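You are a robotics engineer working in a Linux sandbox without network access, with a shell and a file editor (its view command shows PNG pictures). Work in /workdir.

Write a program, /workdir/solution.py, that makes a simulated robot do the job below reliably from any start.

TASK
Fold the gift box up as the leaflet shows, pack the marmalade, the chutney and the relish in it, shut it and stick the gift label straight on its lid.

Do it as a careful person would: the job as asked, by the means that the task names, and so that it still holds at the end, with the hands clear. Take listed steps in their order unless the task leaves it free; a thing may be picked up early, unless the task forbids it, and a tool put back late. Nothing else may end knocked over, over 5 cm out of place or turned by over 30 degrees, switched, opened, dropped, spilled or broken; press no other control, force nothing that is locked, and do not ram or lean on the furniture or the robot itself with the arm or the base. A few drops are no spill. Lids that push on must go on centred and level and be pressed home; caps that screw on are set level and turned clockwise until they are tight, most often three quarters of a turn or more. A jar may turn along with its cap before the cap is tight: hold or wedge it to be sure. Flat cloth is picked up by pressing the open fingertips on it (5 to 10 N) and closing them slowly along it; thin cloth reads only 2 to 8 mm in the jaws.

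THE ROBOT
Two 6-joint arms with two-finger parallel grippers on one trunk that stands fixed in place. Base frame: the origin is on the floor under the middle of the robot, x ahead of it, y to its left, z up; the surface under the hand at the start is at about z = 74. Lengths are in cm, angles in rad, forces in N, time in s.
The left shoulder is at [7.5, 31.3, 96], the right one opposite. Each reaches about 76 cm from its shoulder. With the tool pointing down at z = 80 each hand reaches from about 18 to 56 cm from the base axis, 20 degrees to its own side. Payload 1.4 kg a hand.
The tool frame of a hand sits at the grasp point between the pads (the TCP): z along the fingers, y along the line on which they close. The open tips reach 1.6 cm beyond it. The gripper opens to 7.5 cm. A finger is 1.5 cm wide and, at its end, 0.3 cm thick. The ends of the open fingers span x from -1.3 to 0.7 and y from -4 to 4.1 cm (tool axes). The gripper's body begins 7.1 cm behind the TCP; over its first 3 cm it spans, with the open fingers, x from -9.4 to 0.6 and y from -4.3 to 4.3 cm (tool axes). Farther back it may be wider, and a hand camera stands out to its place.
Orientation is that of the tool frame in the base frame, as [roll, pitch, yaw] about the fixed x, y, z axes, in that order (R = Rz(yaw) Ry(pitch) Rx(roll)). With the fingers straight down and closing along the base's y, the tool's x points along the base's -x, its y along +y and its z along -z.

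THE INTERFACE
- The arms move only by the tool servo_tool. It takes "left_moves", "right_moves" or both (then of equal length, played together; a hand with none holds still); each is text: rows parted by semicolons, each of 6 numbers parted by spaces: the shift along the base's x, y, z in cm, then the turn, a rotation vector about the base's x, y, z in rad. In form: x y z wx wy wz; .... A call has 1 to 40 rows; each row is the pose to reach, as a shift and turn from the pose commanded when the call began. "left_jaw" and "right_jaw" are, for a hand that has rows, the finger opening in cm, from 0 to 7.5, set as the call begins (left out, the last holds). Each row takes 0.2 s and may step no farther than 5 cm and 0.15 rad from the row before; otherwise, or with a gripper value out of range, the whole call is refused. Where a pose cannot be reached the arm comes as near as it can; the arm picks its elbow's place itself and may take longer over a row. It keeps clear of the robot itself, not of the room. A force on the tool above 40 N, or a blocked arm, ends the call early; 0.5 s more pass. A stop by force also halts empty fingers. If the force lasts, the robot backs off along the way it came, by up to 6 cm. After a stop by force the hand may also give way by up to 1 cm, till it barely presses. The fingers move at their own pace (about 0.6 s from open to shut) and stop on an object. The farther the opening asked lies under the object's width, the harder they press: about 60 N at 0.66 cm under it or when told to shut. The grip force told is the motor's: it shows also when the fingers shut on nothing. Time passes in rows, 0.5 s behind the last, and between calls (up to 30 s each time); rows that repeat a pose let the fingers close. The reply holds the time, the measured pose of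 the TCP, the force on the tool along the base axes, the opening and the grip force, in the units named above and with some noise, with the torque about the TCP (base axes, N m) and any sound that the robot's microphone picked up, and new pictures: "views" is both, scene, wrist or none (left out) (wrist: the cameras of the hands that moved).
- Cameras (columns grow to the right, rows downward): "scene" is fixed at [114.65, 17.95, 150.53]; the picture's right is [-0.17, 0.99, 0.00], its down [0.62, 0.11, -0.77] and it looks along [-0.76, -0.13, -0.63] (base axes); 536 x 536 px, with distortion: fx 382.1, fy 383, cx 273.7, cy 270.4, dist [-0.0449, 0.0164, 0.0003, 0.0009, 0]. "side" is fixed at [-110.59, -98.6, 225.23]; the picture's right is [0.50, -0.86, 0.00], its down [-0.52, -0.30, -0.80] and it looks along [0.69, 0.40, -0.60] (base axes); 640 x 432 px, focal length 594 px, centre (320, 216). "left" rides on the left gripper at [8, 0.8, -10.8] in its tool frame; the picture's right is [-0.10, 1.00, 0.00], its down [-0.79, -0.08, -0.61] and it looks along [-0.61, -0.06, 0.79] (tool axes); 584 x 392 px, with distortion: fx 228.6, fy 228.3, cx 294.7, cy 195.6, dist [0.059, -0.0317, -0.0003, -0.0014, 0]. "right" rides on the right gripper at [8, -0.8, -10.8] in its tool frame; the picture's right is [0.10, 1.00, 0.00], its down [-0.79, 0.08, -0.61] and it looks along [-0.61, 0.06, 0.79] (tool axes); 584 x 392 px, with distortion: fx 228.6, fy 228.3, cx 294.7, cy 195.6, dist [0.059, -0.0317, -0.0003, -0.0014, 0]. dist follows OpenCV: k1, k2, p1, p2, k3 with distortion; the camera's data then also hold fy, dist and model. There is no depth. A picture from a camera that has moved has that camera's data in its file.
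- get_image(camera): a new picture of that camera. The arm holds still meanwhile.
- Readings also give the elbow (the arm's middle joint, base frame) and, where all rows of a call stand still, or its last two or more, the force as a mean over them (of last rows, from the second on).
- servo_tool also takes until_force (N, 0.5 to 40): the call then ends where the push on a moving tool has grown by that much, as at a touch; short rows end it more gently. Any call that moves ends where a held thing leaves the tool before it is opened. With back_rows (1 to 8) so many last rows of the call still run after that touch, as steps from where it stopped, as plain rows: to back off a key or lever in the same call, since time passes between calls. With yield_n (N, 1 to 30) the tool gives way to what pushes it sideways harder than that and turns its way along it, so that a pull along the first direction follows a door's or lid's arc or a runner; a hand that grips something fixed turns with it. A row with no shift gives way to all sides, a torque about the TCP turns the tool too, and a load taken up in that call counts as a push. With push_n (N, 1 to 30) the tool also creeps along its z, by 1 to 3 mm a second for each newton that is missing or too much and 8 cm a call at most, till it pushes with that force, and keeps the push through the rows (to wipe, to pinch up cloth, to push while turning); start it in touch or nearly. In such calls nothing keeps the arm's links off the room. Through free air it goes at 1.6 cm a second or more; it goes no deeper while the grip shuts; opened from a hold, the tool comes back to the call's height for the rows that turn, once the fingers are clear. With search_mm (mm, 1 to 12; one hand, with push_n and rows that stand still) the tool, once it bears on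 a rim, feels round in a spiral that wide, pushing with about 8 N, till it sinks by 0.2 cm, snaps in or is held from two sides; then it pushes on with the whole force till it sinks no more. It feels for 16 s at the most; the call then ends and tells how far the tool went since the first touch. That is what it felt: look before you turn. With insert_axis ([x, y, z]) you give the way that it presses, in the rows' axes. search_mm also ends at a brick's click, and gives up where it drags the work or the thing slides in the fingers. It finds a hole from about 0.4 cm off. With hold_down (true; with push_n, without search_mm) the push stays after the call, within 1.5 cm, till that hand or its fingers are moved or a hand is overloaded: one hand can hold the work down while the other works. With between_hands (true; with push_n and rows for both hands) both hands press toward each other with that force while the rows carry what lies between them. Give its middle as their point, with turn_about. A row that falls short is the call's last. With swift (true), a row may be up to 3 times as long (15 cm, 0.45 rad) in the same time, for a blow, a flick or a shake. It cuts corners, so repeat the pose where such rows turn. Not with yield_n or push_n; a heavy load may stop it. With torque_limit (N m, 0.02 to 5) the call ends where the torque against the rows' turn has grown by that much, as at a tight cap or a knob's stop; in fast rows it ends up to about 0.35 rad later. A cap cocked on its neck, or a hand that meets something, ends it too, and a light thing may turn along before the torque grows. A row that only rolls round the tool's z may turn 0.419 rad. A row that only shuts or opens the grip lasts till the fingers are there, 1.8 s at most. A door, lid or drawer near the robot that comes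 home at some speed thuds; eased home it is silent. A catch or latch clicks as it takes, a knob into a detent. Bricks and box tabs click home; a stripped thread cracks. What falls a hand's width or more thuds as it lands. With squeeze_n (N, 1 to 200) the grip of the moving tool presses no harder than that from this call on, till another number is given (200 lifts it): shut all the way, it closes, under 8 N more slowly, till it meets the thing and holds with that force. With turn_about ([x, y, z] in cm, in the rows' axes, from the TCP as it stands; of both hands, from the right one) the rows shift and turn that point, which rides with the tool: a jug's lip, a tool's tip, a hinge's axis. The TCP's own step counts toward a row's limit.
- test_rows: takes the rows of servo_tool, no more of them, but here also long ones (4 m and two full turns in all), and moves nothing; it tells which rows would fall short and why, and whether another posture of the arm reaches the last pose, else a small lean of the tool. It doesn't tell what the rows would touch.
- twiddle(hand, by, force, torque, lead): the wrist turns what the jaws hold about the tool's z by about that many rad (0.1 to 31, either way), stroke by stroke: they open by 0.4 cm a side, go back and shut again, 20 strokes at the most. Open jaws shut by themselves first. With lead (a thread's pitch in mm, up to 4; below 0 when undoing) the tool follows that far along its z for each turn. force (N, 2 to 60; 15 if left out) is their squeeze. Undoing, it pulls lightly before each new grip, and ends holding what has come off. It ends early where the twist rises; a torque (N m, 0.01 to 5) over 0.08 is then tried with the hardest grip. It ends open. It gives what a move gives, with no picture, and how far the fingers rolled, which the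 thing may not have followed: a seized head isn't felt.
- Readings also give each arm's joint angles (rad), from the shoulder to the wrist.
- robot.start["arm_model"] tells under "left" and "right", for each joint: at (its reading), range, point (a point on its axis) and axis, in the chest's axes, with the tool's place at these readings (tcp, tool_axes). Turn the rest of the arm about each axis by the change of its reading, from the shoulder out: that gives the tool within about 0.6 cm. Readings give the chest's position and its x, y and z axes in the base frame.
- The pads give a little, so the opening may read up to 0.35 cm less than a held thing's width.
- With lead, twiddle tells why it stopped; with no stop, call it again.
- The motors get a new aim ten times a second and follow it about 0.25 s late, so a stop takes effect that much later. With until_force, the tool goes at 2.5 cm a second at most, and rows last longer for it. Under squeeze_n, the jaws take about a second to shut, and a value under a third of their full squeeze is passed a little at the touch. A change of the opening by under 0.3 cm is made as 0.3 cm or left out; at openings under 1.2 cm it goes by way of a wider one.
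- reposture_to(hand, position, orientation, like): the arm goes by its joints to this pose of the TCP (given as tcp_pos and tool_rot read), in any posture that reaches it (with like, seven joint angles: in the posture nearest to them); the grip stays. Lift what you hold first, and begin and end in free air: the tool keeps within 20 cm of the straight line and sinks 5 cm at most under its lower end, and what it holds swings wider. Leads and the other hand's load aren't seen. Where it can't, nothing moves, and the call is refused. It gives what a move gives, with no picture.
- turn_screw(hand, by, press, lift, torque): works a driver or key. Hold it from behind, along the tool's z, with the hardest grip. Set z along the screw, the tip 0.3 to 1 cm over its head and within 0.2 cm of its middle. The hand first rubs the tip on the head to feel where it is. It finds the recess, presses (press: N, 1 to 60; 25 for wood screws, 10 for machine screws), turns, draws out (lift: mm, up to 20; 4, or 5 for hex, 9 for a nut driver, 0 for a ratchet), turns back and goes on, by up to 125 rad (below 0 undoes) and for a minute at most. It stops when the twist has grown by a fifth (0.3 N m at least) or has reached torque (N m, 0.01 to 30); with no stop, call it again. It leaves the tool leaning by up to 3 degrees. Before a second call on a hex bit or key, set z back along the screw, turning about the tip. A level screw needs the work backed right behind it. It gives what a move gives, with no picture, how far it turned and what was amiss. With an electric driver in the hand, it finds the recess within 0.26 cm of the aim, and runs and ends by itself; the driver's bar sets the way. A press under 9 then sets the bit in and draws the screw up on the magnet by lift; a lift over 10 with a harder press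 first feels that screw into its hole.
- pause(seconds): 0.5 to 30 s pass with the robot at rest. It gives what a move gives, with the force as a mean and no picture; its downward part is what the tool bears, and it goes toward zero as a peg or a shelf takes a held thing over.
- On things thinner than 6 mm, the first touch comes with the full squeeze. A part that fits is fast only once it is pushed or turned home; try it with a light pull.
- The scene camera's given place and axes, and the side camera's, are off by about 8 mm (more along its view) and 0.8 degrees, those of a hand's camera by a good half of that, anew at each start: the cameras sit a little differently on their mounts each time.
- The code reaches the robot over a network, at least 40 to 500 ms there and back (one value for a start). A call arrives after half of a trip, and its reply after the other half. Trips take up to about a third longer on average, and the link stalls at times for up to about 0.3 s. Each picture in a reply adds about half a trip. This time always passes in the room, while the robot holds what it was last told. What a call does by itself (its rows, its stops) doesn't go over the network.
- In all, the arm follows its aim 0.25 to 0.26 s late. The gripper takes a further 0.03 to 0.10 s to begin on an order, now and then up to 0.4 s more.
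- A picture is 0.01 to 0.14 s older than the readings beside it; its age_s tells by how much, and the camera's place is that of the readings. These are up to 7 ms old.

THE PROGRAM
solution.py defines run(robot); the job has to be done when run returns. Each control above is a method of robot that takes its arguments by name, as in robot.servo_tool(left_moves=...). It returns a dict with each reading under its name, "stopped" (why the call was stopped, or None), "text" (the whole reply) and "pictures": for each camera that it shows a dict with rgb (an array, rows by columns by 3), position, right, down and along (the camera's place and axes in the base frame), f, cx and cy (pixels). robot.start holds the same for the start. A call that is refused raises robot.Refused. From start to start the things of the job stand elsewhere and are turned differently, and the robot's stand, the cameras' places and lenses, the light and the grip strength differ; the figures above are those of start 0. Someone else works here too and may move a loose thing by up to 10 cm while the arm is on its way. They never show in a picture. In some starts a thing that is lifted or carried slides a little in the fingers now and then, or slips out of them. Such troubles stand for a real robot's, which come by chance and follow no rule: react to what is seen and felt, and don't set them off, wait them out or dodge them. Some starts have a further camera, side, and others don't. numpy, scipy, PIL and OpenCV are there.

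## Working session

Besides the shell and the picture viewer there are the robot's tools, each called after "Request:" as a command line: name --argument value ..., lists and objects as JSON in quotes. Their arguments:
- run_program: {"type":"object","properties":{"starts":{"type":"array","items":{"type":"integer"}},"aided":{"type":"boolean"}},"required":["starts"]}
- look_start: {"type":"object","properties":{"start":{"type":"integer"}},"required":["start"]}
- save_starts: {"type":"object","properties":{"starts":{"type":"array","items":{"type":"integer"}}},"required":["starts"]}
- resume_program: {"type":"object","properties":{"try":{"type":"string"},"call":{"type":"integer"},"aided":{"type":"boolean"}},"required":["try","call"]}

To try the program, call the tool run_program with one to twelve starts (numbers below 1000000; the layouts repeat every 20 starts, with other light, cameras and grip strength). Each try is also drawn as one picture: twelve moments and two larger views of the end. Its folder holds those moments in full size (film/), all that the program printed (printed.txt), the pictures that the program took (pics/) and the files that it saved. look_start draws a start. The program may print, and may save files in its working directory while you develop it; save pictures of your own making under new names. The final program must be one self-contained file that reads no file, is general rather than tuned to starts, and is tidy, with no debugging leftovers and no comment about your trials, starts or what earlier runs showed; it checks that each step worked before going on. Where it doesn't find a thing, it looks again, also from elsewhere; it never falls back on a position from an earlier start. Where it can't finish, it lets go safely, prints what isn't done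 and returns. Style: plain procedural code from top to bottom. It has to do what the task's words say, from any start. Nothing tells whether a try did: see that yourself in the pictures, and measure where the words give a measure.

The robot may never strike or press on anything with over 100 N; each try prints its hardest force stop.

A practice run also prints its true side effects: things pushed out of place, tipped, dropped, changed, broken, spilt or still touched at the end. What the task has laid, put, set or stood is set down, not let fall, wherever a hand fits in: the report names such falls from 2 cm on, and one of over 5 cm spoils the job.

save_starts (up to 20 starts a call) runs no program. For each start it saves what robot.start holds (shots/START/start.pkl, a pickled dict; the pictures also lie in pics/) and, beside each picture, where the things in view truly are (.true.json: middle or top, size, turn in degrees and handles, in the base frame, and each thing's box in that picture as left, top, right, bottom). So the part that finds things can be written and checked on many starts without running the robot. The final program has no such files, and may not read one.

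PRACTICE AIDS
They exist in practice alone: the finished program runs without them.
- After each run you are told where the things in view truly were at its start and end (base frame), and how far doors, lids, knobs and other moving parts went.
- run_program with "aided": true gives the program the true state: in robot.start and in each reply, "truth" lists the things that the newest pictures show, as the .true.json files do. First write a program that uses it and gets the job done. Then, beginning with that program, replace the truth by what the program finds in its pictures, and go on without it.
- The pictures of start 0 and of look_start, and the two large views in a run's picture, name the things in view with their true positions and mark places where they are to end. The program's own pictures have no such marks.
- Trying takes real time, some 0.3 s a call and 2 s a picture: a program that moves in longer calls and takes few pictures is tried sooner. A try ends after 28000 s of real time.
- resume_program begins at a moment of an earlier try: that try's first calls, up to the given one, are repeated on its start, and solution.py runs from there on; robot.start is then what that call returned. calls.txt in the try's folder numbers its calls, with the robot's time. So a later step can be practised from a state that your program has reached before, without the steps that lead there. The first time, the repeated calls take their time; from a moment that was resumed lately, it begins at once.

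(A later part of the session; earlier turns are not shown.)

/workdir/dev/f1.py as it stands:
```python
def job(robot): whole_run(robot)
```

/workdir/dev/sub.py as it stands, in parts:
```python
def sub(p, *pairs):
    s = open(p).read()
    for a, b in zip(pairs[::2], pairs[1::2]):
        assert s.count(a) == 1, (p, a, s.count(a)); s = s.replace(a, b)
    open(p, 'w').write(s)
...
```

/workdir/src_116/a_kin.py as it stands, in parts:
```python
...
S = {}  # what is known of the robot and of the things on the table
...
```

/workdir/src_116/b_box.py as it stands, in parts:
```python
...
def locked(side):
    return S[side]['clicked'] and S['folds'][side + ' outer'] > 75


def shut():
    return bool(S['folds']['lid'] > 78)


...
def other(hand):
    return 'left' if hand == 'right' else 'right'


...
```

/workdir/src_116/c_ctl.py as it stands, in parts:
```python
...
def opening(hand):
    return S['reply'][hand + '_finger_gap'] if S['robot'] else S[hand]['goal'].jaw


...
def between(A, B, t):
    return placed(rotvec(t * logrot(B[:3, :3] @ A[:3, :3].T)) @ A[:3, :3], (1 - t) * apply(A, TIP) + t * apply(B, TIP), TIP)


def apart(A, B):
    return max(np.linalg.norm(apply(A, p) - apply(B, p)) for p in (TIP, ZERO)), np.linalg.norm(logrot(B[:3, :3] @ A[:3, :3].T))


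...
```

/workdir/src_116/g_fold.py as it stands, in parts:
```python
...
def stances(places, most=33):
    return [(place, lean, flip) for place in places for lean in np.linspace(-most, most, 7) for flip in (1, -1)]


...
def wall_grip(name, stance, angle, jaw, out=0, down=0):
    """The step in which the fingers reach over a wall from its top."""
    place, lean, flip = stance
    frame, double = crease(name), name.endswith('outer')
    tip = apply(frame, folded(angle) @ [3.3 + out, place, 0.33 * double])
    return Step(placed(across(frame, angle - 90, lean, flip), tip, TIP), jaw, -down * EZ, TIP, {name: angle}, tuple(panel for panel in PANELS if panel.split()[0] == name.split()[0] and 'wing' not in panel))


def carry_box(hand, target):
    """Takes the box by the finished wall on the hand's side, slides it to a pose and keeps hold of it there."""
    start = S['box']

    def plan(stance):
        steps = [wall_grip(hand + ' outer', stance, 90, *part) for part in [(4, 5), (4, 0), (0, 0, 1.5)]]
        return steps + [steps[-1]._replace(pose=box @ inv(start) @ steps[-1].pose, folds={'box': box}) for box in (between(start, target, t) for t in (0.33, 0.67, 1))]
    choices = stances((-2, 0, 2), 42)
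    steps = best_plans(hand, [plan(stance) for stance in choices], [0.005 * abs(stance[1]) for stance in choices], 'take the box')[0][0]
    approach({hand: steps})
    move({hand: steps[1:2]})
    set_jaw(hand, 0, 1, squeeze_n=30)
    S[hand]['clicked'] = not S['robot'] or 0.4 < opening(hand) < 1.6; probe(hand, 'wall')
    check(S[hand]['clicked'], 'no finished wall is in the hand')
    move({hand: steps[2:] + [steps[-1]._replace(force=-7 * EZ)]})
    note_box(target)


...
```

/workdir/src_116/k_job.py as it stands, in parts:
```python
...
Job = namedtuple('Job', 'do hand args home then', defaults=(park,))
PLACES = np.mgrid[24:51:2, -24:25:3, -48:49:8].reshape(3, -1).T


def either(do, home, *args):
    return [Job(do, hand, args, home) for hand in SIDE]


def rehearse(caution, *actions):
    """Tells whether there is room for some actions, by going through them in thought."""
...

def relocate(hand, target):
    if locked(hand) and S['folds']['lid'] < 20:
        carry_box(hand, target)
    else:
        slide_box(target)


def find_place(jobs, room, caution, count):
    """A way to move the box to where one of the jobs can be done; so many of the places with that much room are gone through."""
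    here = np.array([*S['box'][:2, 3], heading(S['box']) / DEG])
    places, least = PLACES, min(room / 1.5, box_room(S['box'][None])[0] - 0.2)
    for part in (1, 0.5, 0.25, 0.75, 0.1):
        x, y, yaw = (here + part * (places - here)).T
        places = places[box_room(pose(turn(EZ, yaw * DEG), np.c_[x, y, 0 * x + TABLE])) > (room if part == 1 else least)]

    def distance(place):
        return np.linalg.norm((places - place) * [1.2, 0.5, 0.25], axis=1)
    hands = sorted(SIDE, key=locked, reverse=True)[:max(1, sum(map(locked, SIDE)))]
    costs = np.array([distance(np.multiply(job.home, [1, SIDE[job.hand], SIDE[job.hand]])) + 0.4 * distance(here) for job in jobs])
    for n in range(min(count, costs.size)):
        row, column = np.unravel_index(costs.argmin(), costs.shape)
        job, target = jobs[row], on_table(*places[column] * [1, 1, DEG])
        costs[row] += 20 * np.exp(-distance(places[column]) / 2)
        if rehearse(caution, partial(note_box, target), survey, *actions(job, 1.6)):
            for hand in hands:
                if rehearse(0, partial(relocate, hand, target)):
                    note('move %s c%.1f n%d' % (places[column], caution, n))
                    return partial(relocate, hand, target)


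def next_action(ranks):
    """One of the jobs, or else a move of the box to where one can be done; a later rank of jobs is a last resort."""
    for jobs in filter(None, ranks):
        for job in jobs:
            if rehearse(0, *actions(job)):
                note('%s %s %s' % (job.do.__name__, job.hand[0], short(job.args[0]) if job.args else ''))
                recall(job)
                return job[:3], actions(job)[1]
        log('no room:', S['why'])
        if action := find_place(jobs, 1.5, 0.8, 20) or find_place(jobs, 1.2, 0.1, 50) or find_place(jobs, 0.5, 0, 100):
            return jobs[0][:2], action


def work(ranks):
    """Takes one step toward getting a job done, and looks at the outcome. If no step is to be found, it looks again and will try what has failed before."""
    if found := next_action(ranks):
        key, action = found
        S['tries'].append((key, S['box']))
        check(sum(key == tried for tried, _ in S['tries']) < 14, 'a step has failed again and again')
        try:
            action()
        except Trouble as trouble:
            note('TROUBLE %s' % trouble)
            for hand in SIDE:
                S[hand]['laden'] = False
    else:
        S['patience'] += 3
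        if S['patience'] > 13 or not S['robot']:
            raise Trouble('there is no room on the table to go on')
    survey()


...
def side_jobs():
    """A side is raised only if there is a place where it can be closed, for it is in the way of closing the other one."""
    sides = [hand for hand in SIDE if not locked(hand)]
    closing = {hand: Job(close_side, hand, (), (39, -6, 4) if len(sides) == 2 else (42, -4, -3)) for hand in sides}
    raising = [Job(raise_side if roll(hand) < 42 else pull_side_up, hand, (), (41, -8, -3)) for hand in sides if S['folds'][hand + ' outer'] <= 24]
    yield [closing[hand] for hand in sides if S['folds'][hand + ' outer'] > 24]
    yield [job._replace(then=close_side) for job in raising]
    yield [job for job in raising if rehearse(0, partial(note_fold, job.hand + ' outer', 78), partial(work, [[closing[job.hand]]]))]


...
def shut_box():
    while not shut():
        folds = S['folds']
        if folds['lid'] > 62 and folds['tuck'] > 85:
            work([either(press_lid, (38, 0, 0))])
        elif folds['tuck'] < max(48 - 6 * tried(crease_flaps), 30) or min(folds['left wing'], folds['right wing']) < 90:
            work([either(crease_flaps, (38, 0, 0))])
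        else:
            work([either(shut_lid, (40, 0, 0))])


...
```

```bash
cd /workdir; cat src/f_track.py
```

```text
# ---------------------------------------------------------------- following the card
# A state of the card: x, y, the base's turn and each further panel's fold, in degrees.

NAMES = list(PANELS)
STATE = ['x', 'y'] + NAMES


def card_marks():
    """Points on the edges and points within the panels: the panel's number, the place, the way out of the panel and the number of the crease that it lies on, if any."""
    edges, faces = [], []
    for k, (name, panel) in enumerate(PANELS.items()):
        points, normals = edge_samples(panel.corners, 0.9, 1, 0.4)
        kin = [j for j, near in enumerate(PANELS) if near == panel.parent or PANELS[near].parent == name]
        creases = np.max([max(j, k) * (outside(PANELS[NAMES[j]].corners, points + 0.2 * normals) < 0) for j in kin], 0)
        edges += [(k, *points[n], CARD / 2, *normals[n], 0, j) for n, j in enumerate(creases) if n % 2 or not j]
        faces += [(k, *point, CARD / 2, 0, 0, 0, 0) for depth in (0.7, 2.5) for point in (points - depth * normals)[creases == 0][::2] if outside(panel.corners, point) < -0.6]
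    return np.array(edges), np.array(faces)


EDGE_MARKS, FACE_MARKS = card_marks()


def edge_marks(states):
    """The marks on cut edges and on creases that are folded."""
    folds = np.abs(states[:, 2 + EDGE_MARKS[:, 7].astype(int)]).max(0)
    return EDGE_MARKS[(EDGE_MARKS[:, 7] == 0) | (folds > 45)]


def card_cues(view):
    """For each pixel, how much it is card, and how plain an edge of the card is there, as a tensor over the edge's direction."""
    rgb, red = hues(view)
    card = likeness(view, 'card')
    shades = np.dstack([np.clip(red, 0.2, 0.6) / 0.02, np.log(rgb[..., 0] + 25) / 0.05])
    dx, dy = (cv2.Sobel(shades, -1, 1 - k, k) / 8 for k in (0, 1))
    tensor = np.dstack([(dx * dx).sum(2), 2 * (dx * dy).sum(2), (dy * dy).sum(2)])
    tensor *= ((cv2.dilate(card, np.ones((5, 5))) > 0) / (tensor[..., 0] + tensor[..., 2] + 2))[..., None]
    return np.dstack([card, tensor - [0.2, 0, 0.2]]).astype(np.float32) * view.clear[..., None]


def state_frames(states):
    frames = {'base': pose(turn(EZ, states[:, 2] * DEG), states[:, :3] * [1, 1, 0] + TABLE * EZ)}
    for name, angles in zip(NAMES[1:], states.T[3:]):
        panel = PANELS[name]
        frames[name] = frames[panel.parent] @ placed(turn([panel.out[1], -panel.out[0], 0], angles * DEG), panel.hinge, panel.hinge)
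    return np.stack(list(frames.values()), 1)


def place_marks(frames, marks, eye):
    """Where the marks lie on the faces that are turned to an eye, the ways out of the panels and the faces' normals."""
    own = frames[:, marks[:, 0].astype(int), :3]
    points, out = (np.einsum('kpij,pj->kpi', own[..., :3], part) for part in (marks[:, 1:4], marks[:, 4:7]))
    facing = own[..., 2] * np.sign(((eye - points - own[..., 3]) * own[..., 2]).sum(2, keepdims=True))
    return points + own[..., 3] + facing * CARD / 2, out, facing


def across_edges(view, points, out, facing):
    """The marks' pixels, and the ways in the picture that lead straight out over their edges."""
    pixels = project(view, points)
    along = project(view, points + 0.1 * np.cross(facing, out)) - pixels
    return pixels, along[..., ::-1] * [-1, 1] / np.sqrt((along ** 2).sum(-1, keepdims=True) + 0.003)


def in_sight(frames, marks, points, out, eye):
    """Which marks an eye sees as edges, and which of them lie on the outline of the whole card."""
    seen, outermost = np.ones((2, *points.shape[:2]), bool)
    for panel, back in zip(PANELS.values(), np.linalg.inv(frames).swapaxes(0, 1)):
        far, near = apply(back, points + 0.25 * out), apply(back, eye[None])
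        above, eye_above = far[..., 2:] - CARD / 2, near[..., 2:] - CARD / 2
        passing = outside(panel.corners, far + (near - far) * above / (above - eye_above + 1e-9)) > 0
        seen &= passing | (above * np.sign(eye_above) > -0.1)[..., 0]
        outermost &= passing
    return outermost | seen & (marks[:, 7] == 0), outermost


def agreement(sights, states, panels=NAMES, edges=True, alike=False):
    """How well each of the states puts some panels where the pictures show card and edges of card."""
    frames, numbers = state_frames(states), [NAMES.index(name) for name in panels]
    on_edges, on_faces = (marks[np.isin(marks[:, 0], numbers)] for marks in (edge_marks(states), FACE_MARKS))
    total, own = np.zeros(len(states)), slice(1 if alike else None)
    for view, cues in sights:
        eye = view.pose[:3, 3]
        points, _, facing = place_marks(frames, on_faces, eye)
        pixels, breadth = project(view, points), np.minimum(2 * (facing * unit(eye - points)).sum(2), 0.5)
        total += (breadth * np.minimum(sample(cues, pixels)[..., 0], not edges) * in_picture(view, pixels) + np.minimum(points[..., 2] - TABLE - 0.2, 0)).sum(1)
        if edges:
            marks = place_marks(frames, on_edges, eye)
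            pixels, ways = across_edges(view, *marks)
            plain = (sample(cues, pixels)[..., 1:] * ways[..., [0, 0, 1]] * ways[..., [0, 1, 1]]).sum(2)
            total += (plain * in_picture(view, pixels) * in_sight(frames[own], on_edges, marks[0][own], marks[1][own], eye)[0]).sum(1)
    return total


def varied(state, names, changes):
    states = np.tile(state, (len(changes) + 1, 1))
    states[1:, [STATE.index(name) for name in names]] += changes
    return states


def seek_pose(sights, state, sizes, reach=1, **options):
    for size in sizes:
        states = varied(state, STATE[:3], size * np.mgrid[(slice(-reach, reach + 1),) * 3].reshape(3, -1).T * [1, 1, 2.5])
        state = states[agreement(sights, states, alike=True, **options).argmax()]
    return state


def seek_folds(sights, state, expected, guesses):
    for name in filter(lambda name: 'top' not in name and not fast(name), NAMES[1:]):
        flaps = [flap for flap in NAMES if PANELS[flap].parent == name and not PANELS[flap].out @ PANELS[name].out]
        creases, angles = [name], np.arange(-60, 181 if 'inner' in name else 140, 20 / panel_length(name))[:, None]
        if 'inner' in name:
            creases, angles = [name, PANELS[name].parent], angles * [1, 0] + np.interp(angles, [45, 180], [0, 90]) * [-1, 1]
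        states = varied(state, creases, angles - [state[STATE.index(crease)] for crease in creases])
        strange = np.abs(states - np.clip(states, *np.sort(guesses, 0)[[0, -1]]))
        doubt = 0.5 * np.log1p(((states - expected) / 10) ** 2) + np.clip(0.2 * strange - 3, 0, 10)
        state = states[np.argmax(agreement(sights, states, [name] + flaps) - doubt[:, 3:].sum(1))]
    return state


def edge_offsets(view, pixels, ways, reach):
    """How far out from each pixel the card's red ends, and how plainly, up to 1."""
    steps = np.arange(-2 * reach, 2 * reach + 0.1, 0.5)
    red = np.clip(sample(hues(view)[1], pixels[:, None] + steps[:, None] * ways[:, None]), 0.1, 0.55)
    middles = steps[1:-1]
    falls = np.maximum(red[:, :-2] - red[:, 2:], 0)
    peaks = middles[(falls * np.exp(-0.5 * (middles / reach) ** 2)).argmax(1)]
    falls = (falls * (np.abs(middles - peaks[:, None]) < 1.2)) ** 2 + 1e-9
    return falls @ middles / falls.sum(1), np.clip(np.sqrt(falls.max(1)) / 0.04 - 1, 0, 1) * in_picture(view, pixels) * sample(view.clear, pixels[None])[0]


def refine_card(views, state, guess, reaches=(3, 2.5, 2, 1.5, 1.5)):
    """Fits a state and the cameras' poses closely to the card's edges; gives it, the share of the edges in sight that were found, and those poses."""
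    first, count, tweaks = np.where(np.abs(guess - state) < 15, guess, state), len(state), np.zeros((len(views), 6))
    doubts = np.ravel([[0.12] * 3 + [0.25 * DEG] * 3 if view.name in SIDE else [0.12] * 3 + [0.03 * DEG] * 3 for view in views])
    edges = edge_marks(state[None])
    for reach in reaches:
        frames, rows, misses, shares = state_frames(varied(state, STATE, 0.02 * np.eye(count))), [], [], []
        for k, view in enumerate(views):
            view = view._replace(pose=nudge(view.pose, tweaks[k]))
            marks = place_marks(frames, edges, view.pose[:3, 3])
            pixels, ways = across_edges(view, *marks)
            slopes = np.zeros((count + tweaks.size, len(edges), 2))
            slopes[:count] = (pixels[1:] - pixels[0]) / 0.02
            slopes[count + 6 * k:][:6] = [(project(view._replace(pose=nudge(view.pose, step)), marks[0][0]) - pixels[0]) / 1e-4 for step in 1e-4 * np.eye(6)]
            (seen,), (outermost,) = in_sight(frames[:1], edges, marks[0][:1], marks[1][:1], view.pose[:3, 3]) & (np.ptp(marks[2], axis=0).max(1) < 0.5)
            offsets, plain = edge_offsets(view, pixels[0], ways[0], reach)
            weights = seen * plain / (1 + (3 * offsets / reach) ** 2)
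            rows.append(((slopes * ways[0]).sum(2) * np.sqrt(weights)).T)
            misses.append(offsets * np.sqrt(weights))
            shares.append([weights @ outermost, (outermost * in_picture(view, pixels[0]) * sample(view.clear, pixels[:1])[0]).sum() + 1])
        flat = (np.abs(state) < 3) & (np.arange(count) > 2) & ((reach < 2) | (np.abs(guess) < 3))
        spreads = np.r_[np.where(flat | list(map(fast, STATE)), 0.5, 15), doubts]
        wanted = np.r_[first * ~flat - state, -tweaks.ravel()]
        change = np.linalg.lstsq(np.concatenate(rows + [np.diag(1 / spreads)]), np.concatenate(misses + [wanted / spreads]), rcond=None)[0]
        state, tweaks = state + change[:count], tweaks + change[count:].reshape(-1, 6)
    return state, np.divide(*np.sum(shares, 0)), [nudge(view.pose, tweak) for view, tweak in zip(views, tweaks)]


def fit_card(views, guesses):
    """The state of the card that the views show, sought from each guess in turn till one fits well, and how well it fits."""
    cues = list(map(card_cues, views))
    rough, coarse = ([(view, cv2.GaussianBlur(cue, (0, 0), blur)) for view, cue in zip(views, cues)] for blur in (4, 1.6))
    found = []
    for moved in (0.6, 3, 0):
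        for guess in guesses:
            state = seek_pose(rough, seek_pose(rough, guess, [3], 4, edges=False), [1.5, 1.5, 0.7], edges=False) if moved > 1 else guess
            state = seek_folds(coarse, seek_pose(coarse, state, [0.6] * bool(moved), 2), guess, guesses)
            found.append(refine_card(views, seek_folds(coarse, seek_pose(coarse, state, [0.5, 0.25]), guess, guesses), guess)[:2])
            if found[-1][1] > 0.55:
                return found[-1]
    return max(found, key=lambda one: one[1])


def card_state():
    return np.array([*S['box'][:2, 3], heading(S['box']) / DEG] + [S['folds'][name] for name in NAMES[1:]], float)


def note_box(T):
    """The jars in the box go along with it."""
    for name in filter(packed, JARS):
        S['blocks'][name] = jar_block(apply(T @ inv(S['box']), S['blocks'][name].pose[:3, 3]))
    S['box'] = T


def fit_sprung(views):
    """Seeks the card as it stands when the tabs of its sides have not held."""
    folds, sides = S['folds'], [side for side in SIDE if roll(side) > 150]
    S['folds'] = {**folds, 'front': 73, 'back': 66, **{side + part: angle for side in sides for part, angle in [(' outer', 48), (' top', 41), (' inner', 63)]}}
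    found = fit_card(views, [card_state()])
    S['folds'] = folds
    return found


def track(views, least):
    """Takes the box's pose and its folds from the views, if they fit at least so well."""
    state, fit = fit_card(views, [card_state(), S['seen']])
    if fit < 0.42 and max(map(roll, SIDE)) > 150 and not any(map(packed, JARS)):
        sprung = fit_sprung(views)
        state, fit = sprung if sprung[1] > fit + 0.1 else (state, fit)
    tracked(state, fit)
    if fit > least:
        note_box(on_table(*state[:3] * [1, 1, DEG]))
        S['folds'].update(zip(NAMES[1:], state[3:]))
        S['folds'].update(dict.fromkeys([*filter(fast, NAMES), *(side + ' outer' for side in filter(locked, SIDE)), *['lid', 'tuck'] * shut()], 90))
        S.update(seen=card_state(), views=views, most={name: max(S['most'][name], S['folds'][name]) for name in NAMES})
    return fit > least


def turn_cameras(hands, points, offset):
    """Takes hands to places near an offset from the box, mirrored for the right hand, from which their cameras see some points."""
    for hand in hands:
        let_go(hand)
    steps, goals = {}, {hand: S[hand]['goal'] for hand in hands}
    for hand in hands:
        steps[hand] = viewpoint(hand, points, S['box'][:3, 3] + np.multiply(offset, [1, SIDE[hand], 1]))
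        set_goal(hand, steps[hand])
    for hand in hands:
        set_goal(hand, goals[hand])
    travel({hand: [steps[hand]] for hand in hands})


def survey(hands=tuple(SIDE)):
    """Looks how the box stands and how far each crease is folded, from other places too if need be. A hand that holds the box leaves it last."""
    if not S['robot']:
        return travel({hand: [parked(hand)] for hand in hands})
    rims = place_marks(state_frames(card_state()[None]), EDGE_MARKS[EDGE_MARKS[:, 7] == 0][::4], ZERO)[0][0]
    for *offset, least in [(-6, 19, 30, 0.37), (4, 14, 34, 0.34), (-10, 26, 36, 0.3), (0, 24, 28, 0.26)]:
        last = [hand for hand in hands if S[hand]['holding']] or list(filter(busy, hands))
        try:
            for some in filter(None, [[hand for hand in hands if hand not in last], last]):
                turn_cameras(some, rims, offset)
        except Trouble as trouble:
            note('TROUBLE in survey %s' % trouble)
            for hand in last:
                let_go(hand)
            continue
        for hand in hands:
            anchor(hand)
        if track([look(name) for name in [*hands, *S['cameras']]], least):
            return
    raise Trouble('the box is not to be made out')


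def box_unmoved(hands):
    """Tells from a glance whether the box is where it is thought to be; if so, the hands make up for the little that they are off until they travel again."""
    if not S['robot']:
        return True
    views = [look(name) for name in [*hands, *S['cameras']][:3]]
    state, fit, cameras = refine_card(views, card_state(), card_state(), (6, 4, 3, 2, 1.5))
    errors = [S['box'] @ inv(on_table(*state[:3] * [1, 1, DEG])) @ camera @ inv(view.pose) for view, camera in zip(views, cameras)]
    slips = {hand: (error @ where(hand) - where(hand))[:3, 3] * [1, 1, 0] for hand, error in zip(hands, errors)}
    log('glance %.2f' % fit, *[slip[:2] for slip in slips.values()])
    if fit < 0.22 or np.abs(list(slips.values())).max() > 1:
        return False
    for hand in hands:
        S[hand]['base'] = shift(0.85 * slips[hand]) @ S[hand]['base']
    return True


def approach(plans):
    travel(plans)
    check(box_unmoved(plans), 'the box has been moved')
```

```bash
cd /workdir; cat dev/dry2.py dr dev/sub.py lg; cat dev/ro.py; ./lg 116 83 150 | tail -40
```

```text
import sys; sys.path.insert(0, '/workdir')
args = sys.argv[1:]; __name__ = 'x'
exec(open('dev/dry.py').read())
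for a in args:
    load_state(None, a); NOTES[:] = ['x x']; t = time.time(); e = 'OK'
    try: main()
    except Trouble as x: e = 'FAIL %s / %s' % (x, S['why'])
    print(a, e, '%.0fs' % (time.time() - t), ';'.join(' '.join(n.split()) for n in NOTES[1:9]), flush=True)
#!/bin/bash
cd /workdir; export OMP_NUM_THREADS=1; timeout 570 python3 dev/dry.py $1 > /tmp/a 2>&1 & timeout 570 python3 dev/dry.py $2 > /tmp/b 2>&1; wait; cat /tmp/a /tmp/b | sed -E 's/ \[[-0-9 ]+\] /m/g; s/[pj]\.[lr];//g; s/_[a-z]*\././g; s/there is no room on the table to go on//; s/e\.([lr]);/\1;/g' | cut -c1-300
def sub(p, *pairs):
    s = open(p).read()
    for a, b in zip(pairs[::2], pairs[1::2]):
        assert s.count(a) == 1, (p, a, s.count(a)); s = s.replace(a, b)
    open(p, 'w').write(s)
def redef(p, name, text):
    """replaces (or removes) a top-level function"""
    import re
    s = open(p).read(); m = re.search(r'^def %s\(.*?(?=^\S|\Z)' % name, s, re.S | re.M); assert m, name
    open(p, 'w').write(s[:m.start()] + (text.strip('\n') + '\n\n\n' if text else '') + s[m.end():])
#!/bin/bash
grep -v 'unseen\|tight:' /workdir/runs/$1_start$2/log.txt | sed -E 's/ +/ /g; s/\[ /[/g; s/(\([-0-9. ]+z[-+0-9]+ x[-+0-9]+\)) \(.*/\1/' | cut -c1-${3:-170}
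import re,glob,sys
for f in sorted(glob.glob('runs/%s_start*/log.txt'%sys.argv[1])):
    for m in re.finditer(r'roll its side over (.)(.*?)##', open(f).read(), re.S):
        o=[]
        for l in m[2].split('\n')[1:]:
            if 'click' in l: o.append('*')
            elif ' gap ' in l:
                g=re.search(r'lag \[(.*?)\].*gap ([\d.]+)',l); y=abs(float(g[1].split()[1])); t=g[2]+('(%.0f)'%y if y>1.5 else '')
                if not o or o[-1]!=t or '*' not in o: o.append(t)
            elif 'tilt' in l: o.append('<'+' '.join(re.findall(r' %s([it]=\d+)'%m[1],l))+'>')
        print(f[5:-8].replace('start',''),m[1],*o[1:])
554 tray 0.4937133 [-0.5 -1. ]
554 jars ('r', array([-0.03, -0.12]), np.float32(0.82))
554 move a jar r 1.37 (-1.7 16.4 3.7 z+5-3-7 x-6+4-6)
558 jar at [-1.74 16.63 1.79] lag [0.08 -0.27 0.12] rot [-1. 0. 0.] F [-1. 0. 4.] gap 4.26 56.1
559 move a jar r 0.09 (2.1 5.0 4.0 z+4+3-7 x-6-4-6)
563 glance 0.56 [-0.07 0.17]
564 put at [1.63 4.67 1.94] lag [0.48 0.35 0.25] rot [1. -1. -0.] F [-0. -0. 5.] gap 4.26 55.3
574 ## > q0.57 41 -17 -8 (0.0 0.0 0) 
574 seat relish 0.65095425 [1.57 4.81 4.8 ] [1.36 4.72 2.4 ]
574 ## 1243s crease_flaps l 
574 take the lid l -0.37 (8.2 7.4 12.3 z+0-9-0 x-4+0-8)
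578 glance 0.60 [-0.27 0.13]
580 lid at [5.85 7.59 12.6 ] lag [-0.2 -0.17 0.22] rot [0. 0. -1.] F [5. -2. 1.] gap 0.23 55.8
580 fold its wing r 1.14 (11.5 -12.5 13.7 z+0+7-6 x+0+6+7)
584 glance 0.52 [-0.75 0.21]
586 clamp at [5.39 -6.33 13.67] lag [0.26 0.11 0.15] rot [0. -1. 0.] F [4. -2. -2.] gap 0.0 5.8
586 ## 1278s TROUBLE the wing is not folded onto the lid
597 ## > q0.56 39 -16 -14 (-1.9 0.5 -6) lid=-10(0)
597 ## 1292s crease_flaps l 
597 take the lid l 0.11 (6.9 7.4 13.7 z-0-9-2 x-1+2-9)
601 glance 0.57 [0.04 0.1 ]
603 lid at [5.97 7.52 13.68] lag [-0.32 -0.1 0.14] rot [0. 2. 0.] F [6. -1. 0.] gap 0.26 34.3
603 fold its wing r 1.15 (11.4 -12.5 13.7 z+0+7-6 x+0+6+7)
607 glance 0.56 [0.13 0.38]
609 clamp at [5.13 -6.39 13.34] lag [0.52 0.17 0.48] rot [1. -1. -0.] F [2. -1. 0.] gap 0.55 23.6
611 fold its wing l 0.33 (11.4 12.5 12.8 z+0-9-1 x-0+1-9)
615 glance 0.52 [0.21 0.37]
617 clamp at [5.63 6.76 12.53] lag [0.02 -0.54 0.29] rot [-0. -2. -0.] F [-1. 1. 2.] gap 0.55 23.0
619 push 0 r 0.60 (6.3 1.2 21.6 z-2+6-7 x-5-6-4)
629 at [0.69 0.27 15.4 ] lag [1.05 0.73 0.65] rot [2. -2. -0.] F [-10. -3. 0.] gap 0.0 42.9
630 40 -17 -10 (0.9 -0.4 4) tuck=112(-0) tilt 1
641 ## > q0.46 40 -17 -10 (1.0 -0.4 4) lid=-8(0) tuck=40(61)
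641 no room: the left hand has no room to hold the box
648 ## > q0.43 40 -17 -10 (0.0 0.0 0) 
648 no room: the left hand has no room to hold the box
655 ## > q0.46 40 -17 -10 (0.0 0.0 -0) 
655 no room: the left hand has no room to hold the box
662 ## > q0.45 40 -17 -10 (-0.0 -0.1 0) 
662 no room: the left hand has no room to hold the box
664 {'reposture_to': (72, 150), 'servo_tool': (338, 3812), 'left': (64, 125), 'right': (59, 115), 'scene': (78, 177), 'side': (53, 101)}
```

```bash
cd /workdir; cat > dev/e20.py <<'EOF'
exec(open('dev/sub.py').read())
sub('src/k_job.py',
"""PLACES = np.mgrid[24:51:2, -24:25:3, -48:49:8].reshape(3, -1).T
""", """PLACES = np.mgrid[24:51:2, -24:25:3, -48:49:8].reshape(3, -1).T
SEARCHES = [(1.5, 0.8, 20), (1.2, 0.1, 50), (0.5, 0, 100)]  # room about the card, further room about the arms and places to go through
""",
"""def relocate(hand, target):
    if locked(hand) and S['folds']['lid'] < 20:
""", """def way_to(box):
    return np.dot(apart(S['box'], box), [1, 10])


def relocate(hand, target):
    \"\"\"The card takes up a short move by bending, so that is overdone, the more the oftener it has been in vain.\"\"\"
    if S['robot'] and way_to(target) < 2:
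        in_vain = sum(len(key) == 2 and way_to(box) < 0.5 for key, box in S['tries'])
        target = between(S['box'], target, 1 + 0.5 * in_vain / (way_to(target) + 0.1))
    if locked(hand) and not shut():
""",
"""    places, least = PLACES, min(""", """    moves = sum(key == jobs[0][:2] and way_to(box) < 2.5 for key, box in S['tries'])
    places, least = PLACES + (S['patience'] - 4 + moves // 2 * 3) * np.array([0.33, 0.38, 1]) % [2, 3, 8], min(""",
"def next_action(ranks):", "def next_action(ranks, searches):",
"""        if action := find_place(jobs, 1.5, 0.8, 20) or find_place(jobs, 1.2, 0.1, 50) or find_place(jobs, 0.5, 0, 100):
            return jobs[0][:2], action
""", """        for search in searches:
            if action := find_place(jobs, *search):
                return jobs[0][:2], action
""",
"def work(ranks):", "def work(ranks, searches=SEARCHES):",
"next_action(ranks):", "next_action(ranks, searches):",
"""    yield [job for job in raising if rehearse(0, partial(note_fold, job.hand + ' outer', 78), partial(work, [[closing[job.hand]]]))]
""", """    for search in SEARCHES:
        yield [job for job in raising if rehearse(0, partial(note_fold, job.hand + ' outer', 78), partial(work, [[closing[job.hand]]], [search]))]
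""",
"""            work([either(crease_flaps, (38, 0, 0))])
""", """            work([[job._replace(then=then) for job in either(crease_flaps, (38, 0, 0))] for then in (shut_lid, park)])
""")
sub('src/g_fold.py',
'''    """Takes the box by the finished wall on the hand's side, slides it to a pose and keeps hold of it there."""
    start = S['box']
''', '''    """Takes the box by the finished wall on the hand's side, or by the front wall if the wing stands over that, slides it to a pose and keeps hold of it there."""
    start, winged = S['box'], S['folds'][hand + ' wing'] > 60 and locked(other(hand))
''',
"wall_grip(hand + ' outer', stance, 90, *part)", "wall_grip('front' if winged else hand + ' outer', stance, 90, *part)",
"stances((-2, 0, 2), 42)", "stances((-4.5, 4.5) if winged else (-2, 0, 2), 42)",
"not S['robot'] or 0.4 < opening(hand) < 1.6", "not S['robot'] or winged or 0.4 < opening(hand) < 1.6")
EOF
python3 dev/e20.py && ./mk dev/f1.py; export OMP_NUM_THREADS=1; (timeout 400 python3 dev/dry2.py 116_start83/c637 116_start83/c570 > /tmp/a 2>&1 &  timeout 400 python3 dev/dry2.py 116_start58/c375 > /tmp/b 2>&1; wait) > /dev/null 2>&1 &
grep -n "log(\|note(\|say(\|chosen(\|tracked(\|probe(\|show(\|label_now(\|# dbg\|TRUTH\|OFF\|short(\|inbox(" src/[d-f]_*.py | cut -c1-220; ./lg 116 64 130 | grep '##\|no room' | sed -n '40,62p'
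```

```text
src/e_see.py:35:             'leaflet': [(pale - 0.79 - 0.15 * np.log((g + 10) / 170)) / 0.07, (g - 60) / 20]}
src/e_see.py:138:    log('cal %.2f n=%d' % (misfit, sum(map(len, sights.values()))))
src/f_things.py:77:        tray, fit = find_tray(views, S['blocks']['tray'].pose); log('tray', fit, (tray - S['blocks']['tray'].pose)[:2, 3])
src/f_things.py:81:        log('jars', *[(jar[0], seen[:2, 3] - TRUTH[jar]['centre'][:2] if jar in TRUTH else '', round(fit, 2)) for jar, (seen, fit) in found.items()])
src/f_things.py:96:        (leaflet, relish, label), fits = zip(find_leaflet(views), find_green_lid(views), find_feeder(views)); log('things', np.array(fits))
src/f_track.py:33:    shades = np.dstack([np.clip(red, 0.2, 0.6) / 0.02, np.log(rgb[..., 0] + 25) / 0.05])
src/f_track.py:199:    tracked(state, fit)
src/f_track.py:232:            note('TROUBLE in survey %s' % trouble)
src/f_track.py:251:    log('glance %.2f' % fit, *[slip[:2] for slip in slips.values()])
360 ## 758s move [44 -18 -16] c0.8 n8
374 ## > q0.65 45 -18 -18 (0.9 -0.2 -2) back=54(49)
374 no room: the right hand has no room to raise its side
374 ## 784s move [44 -18 -16] c0.8 n2
388 ## > q0.66 44 -18 -17 (0.5 -0.1 -1) 
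388 no room: the right hand has no room to raise its side
388 ## 808s move [44 -18 -16] c0.8 n2
402 ## > q0.67 44 -18 -17 (0.5 -0.0 -1) 
402 no room: the right hand has no room to raise its side
402 ## 831s move [44 -18 -16] c0.8 n2
416 ## > q0.66 45 -18 -17 (0.6 0.0 -1) 
416 no room: the right hand has no room to raise its side
416 ## 854s move [44 -18 -16] c0.8 n2
430 ## > q0.66 45 -18 -17 (0.5 0.0 -1) 
430 no room: the right hand has no room to raise its side
430 ## 878s move [44 -18 -16] c0.8 n2
444 ## > q0.66 45 -18 -17 (0.6 0.0 -1) 
444 no room: the right hand has no room to raise its side
444 ## 901s move [44 -18 -16] c0.8 n2
458 ## > q0.67 44 -18 -17 (0.5 0.0 -1) 
458 no room: the right hand has no room to raise its side
458 ## 924s move [44 -18 -16] c0.8 n2
472 ## > q0.67 44 -18 -17 (0.5 0.0 -1) 
```

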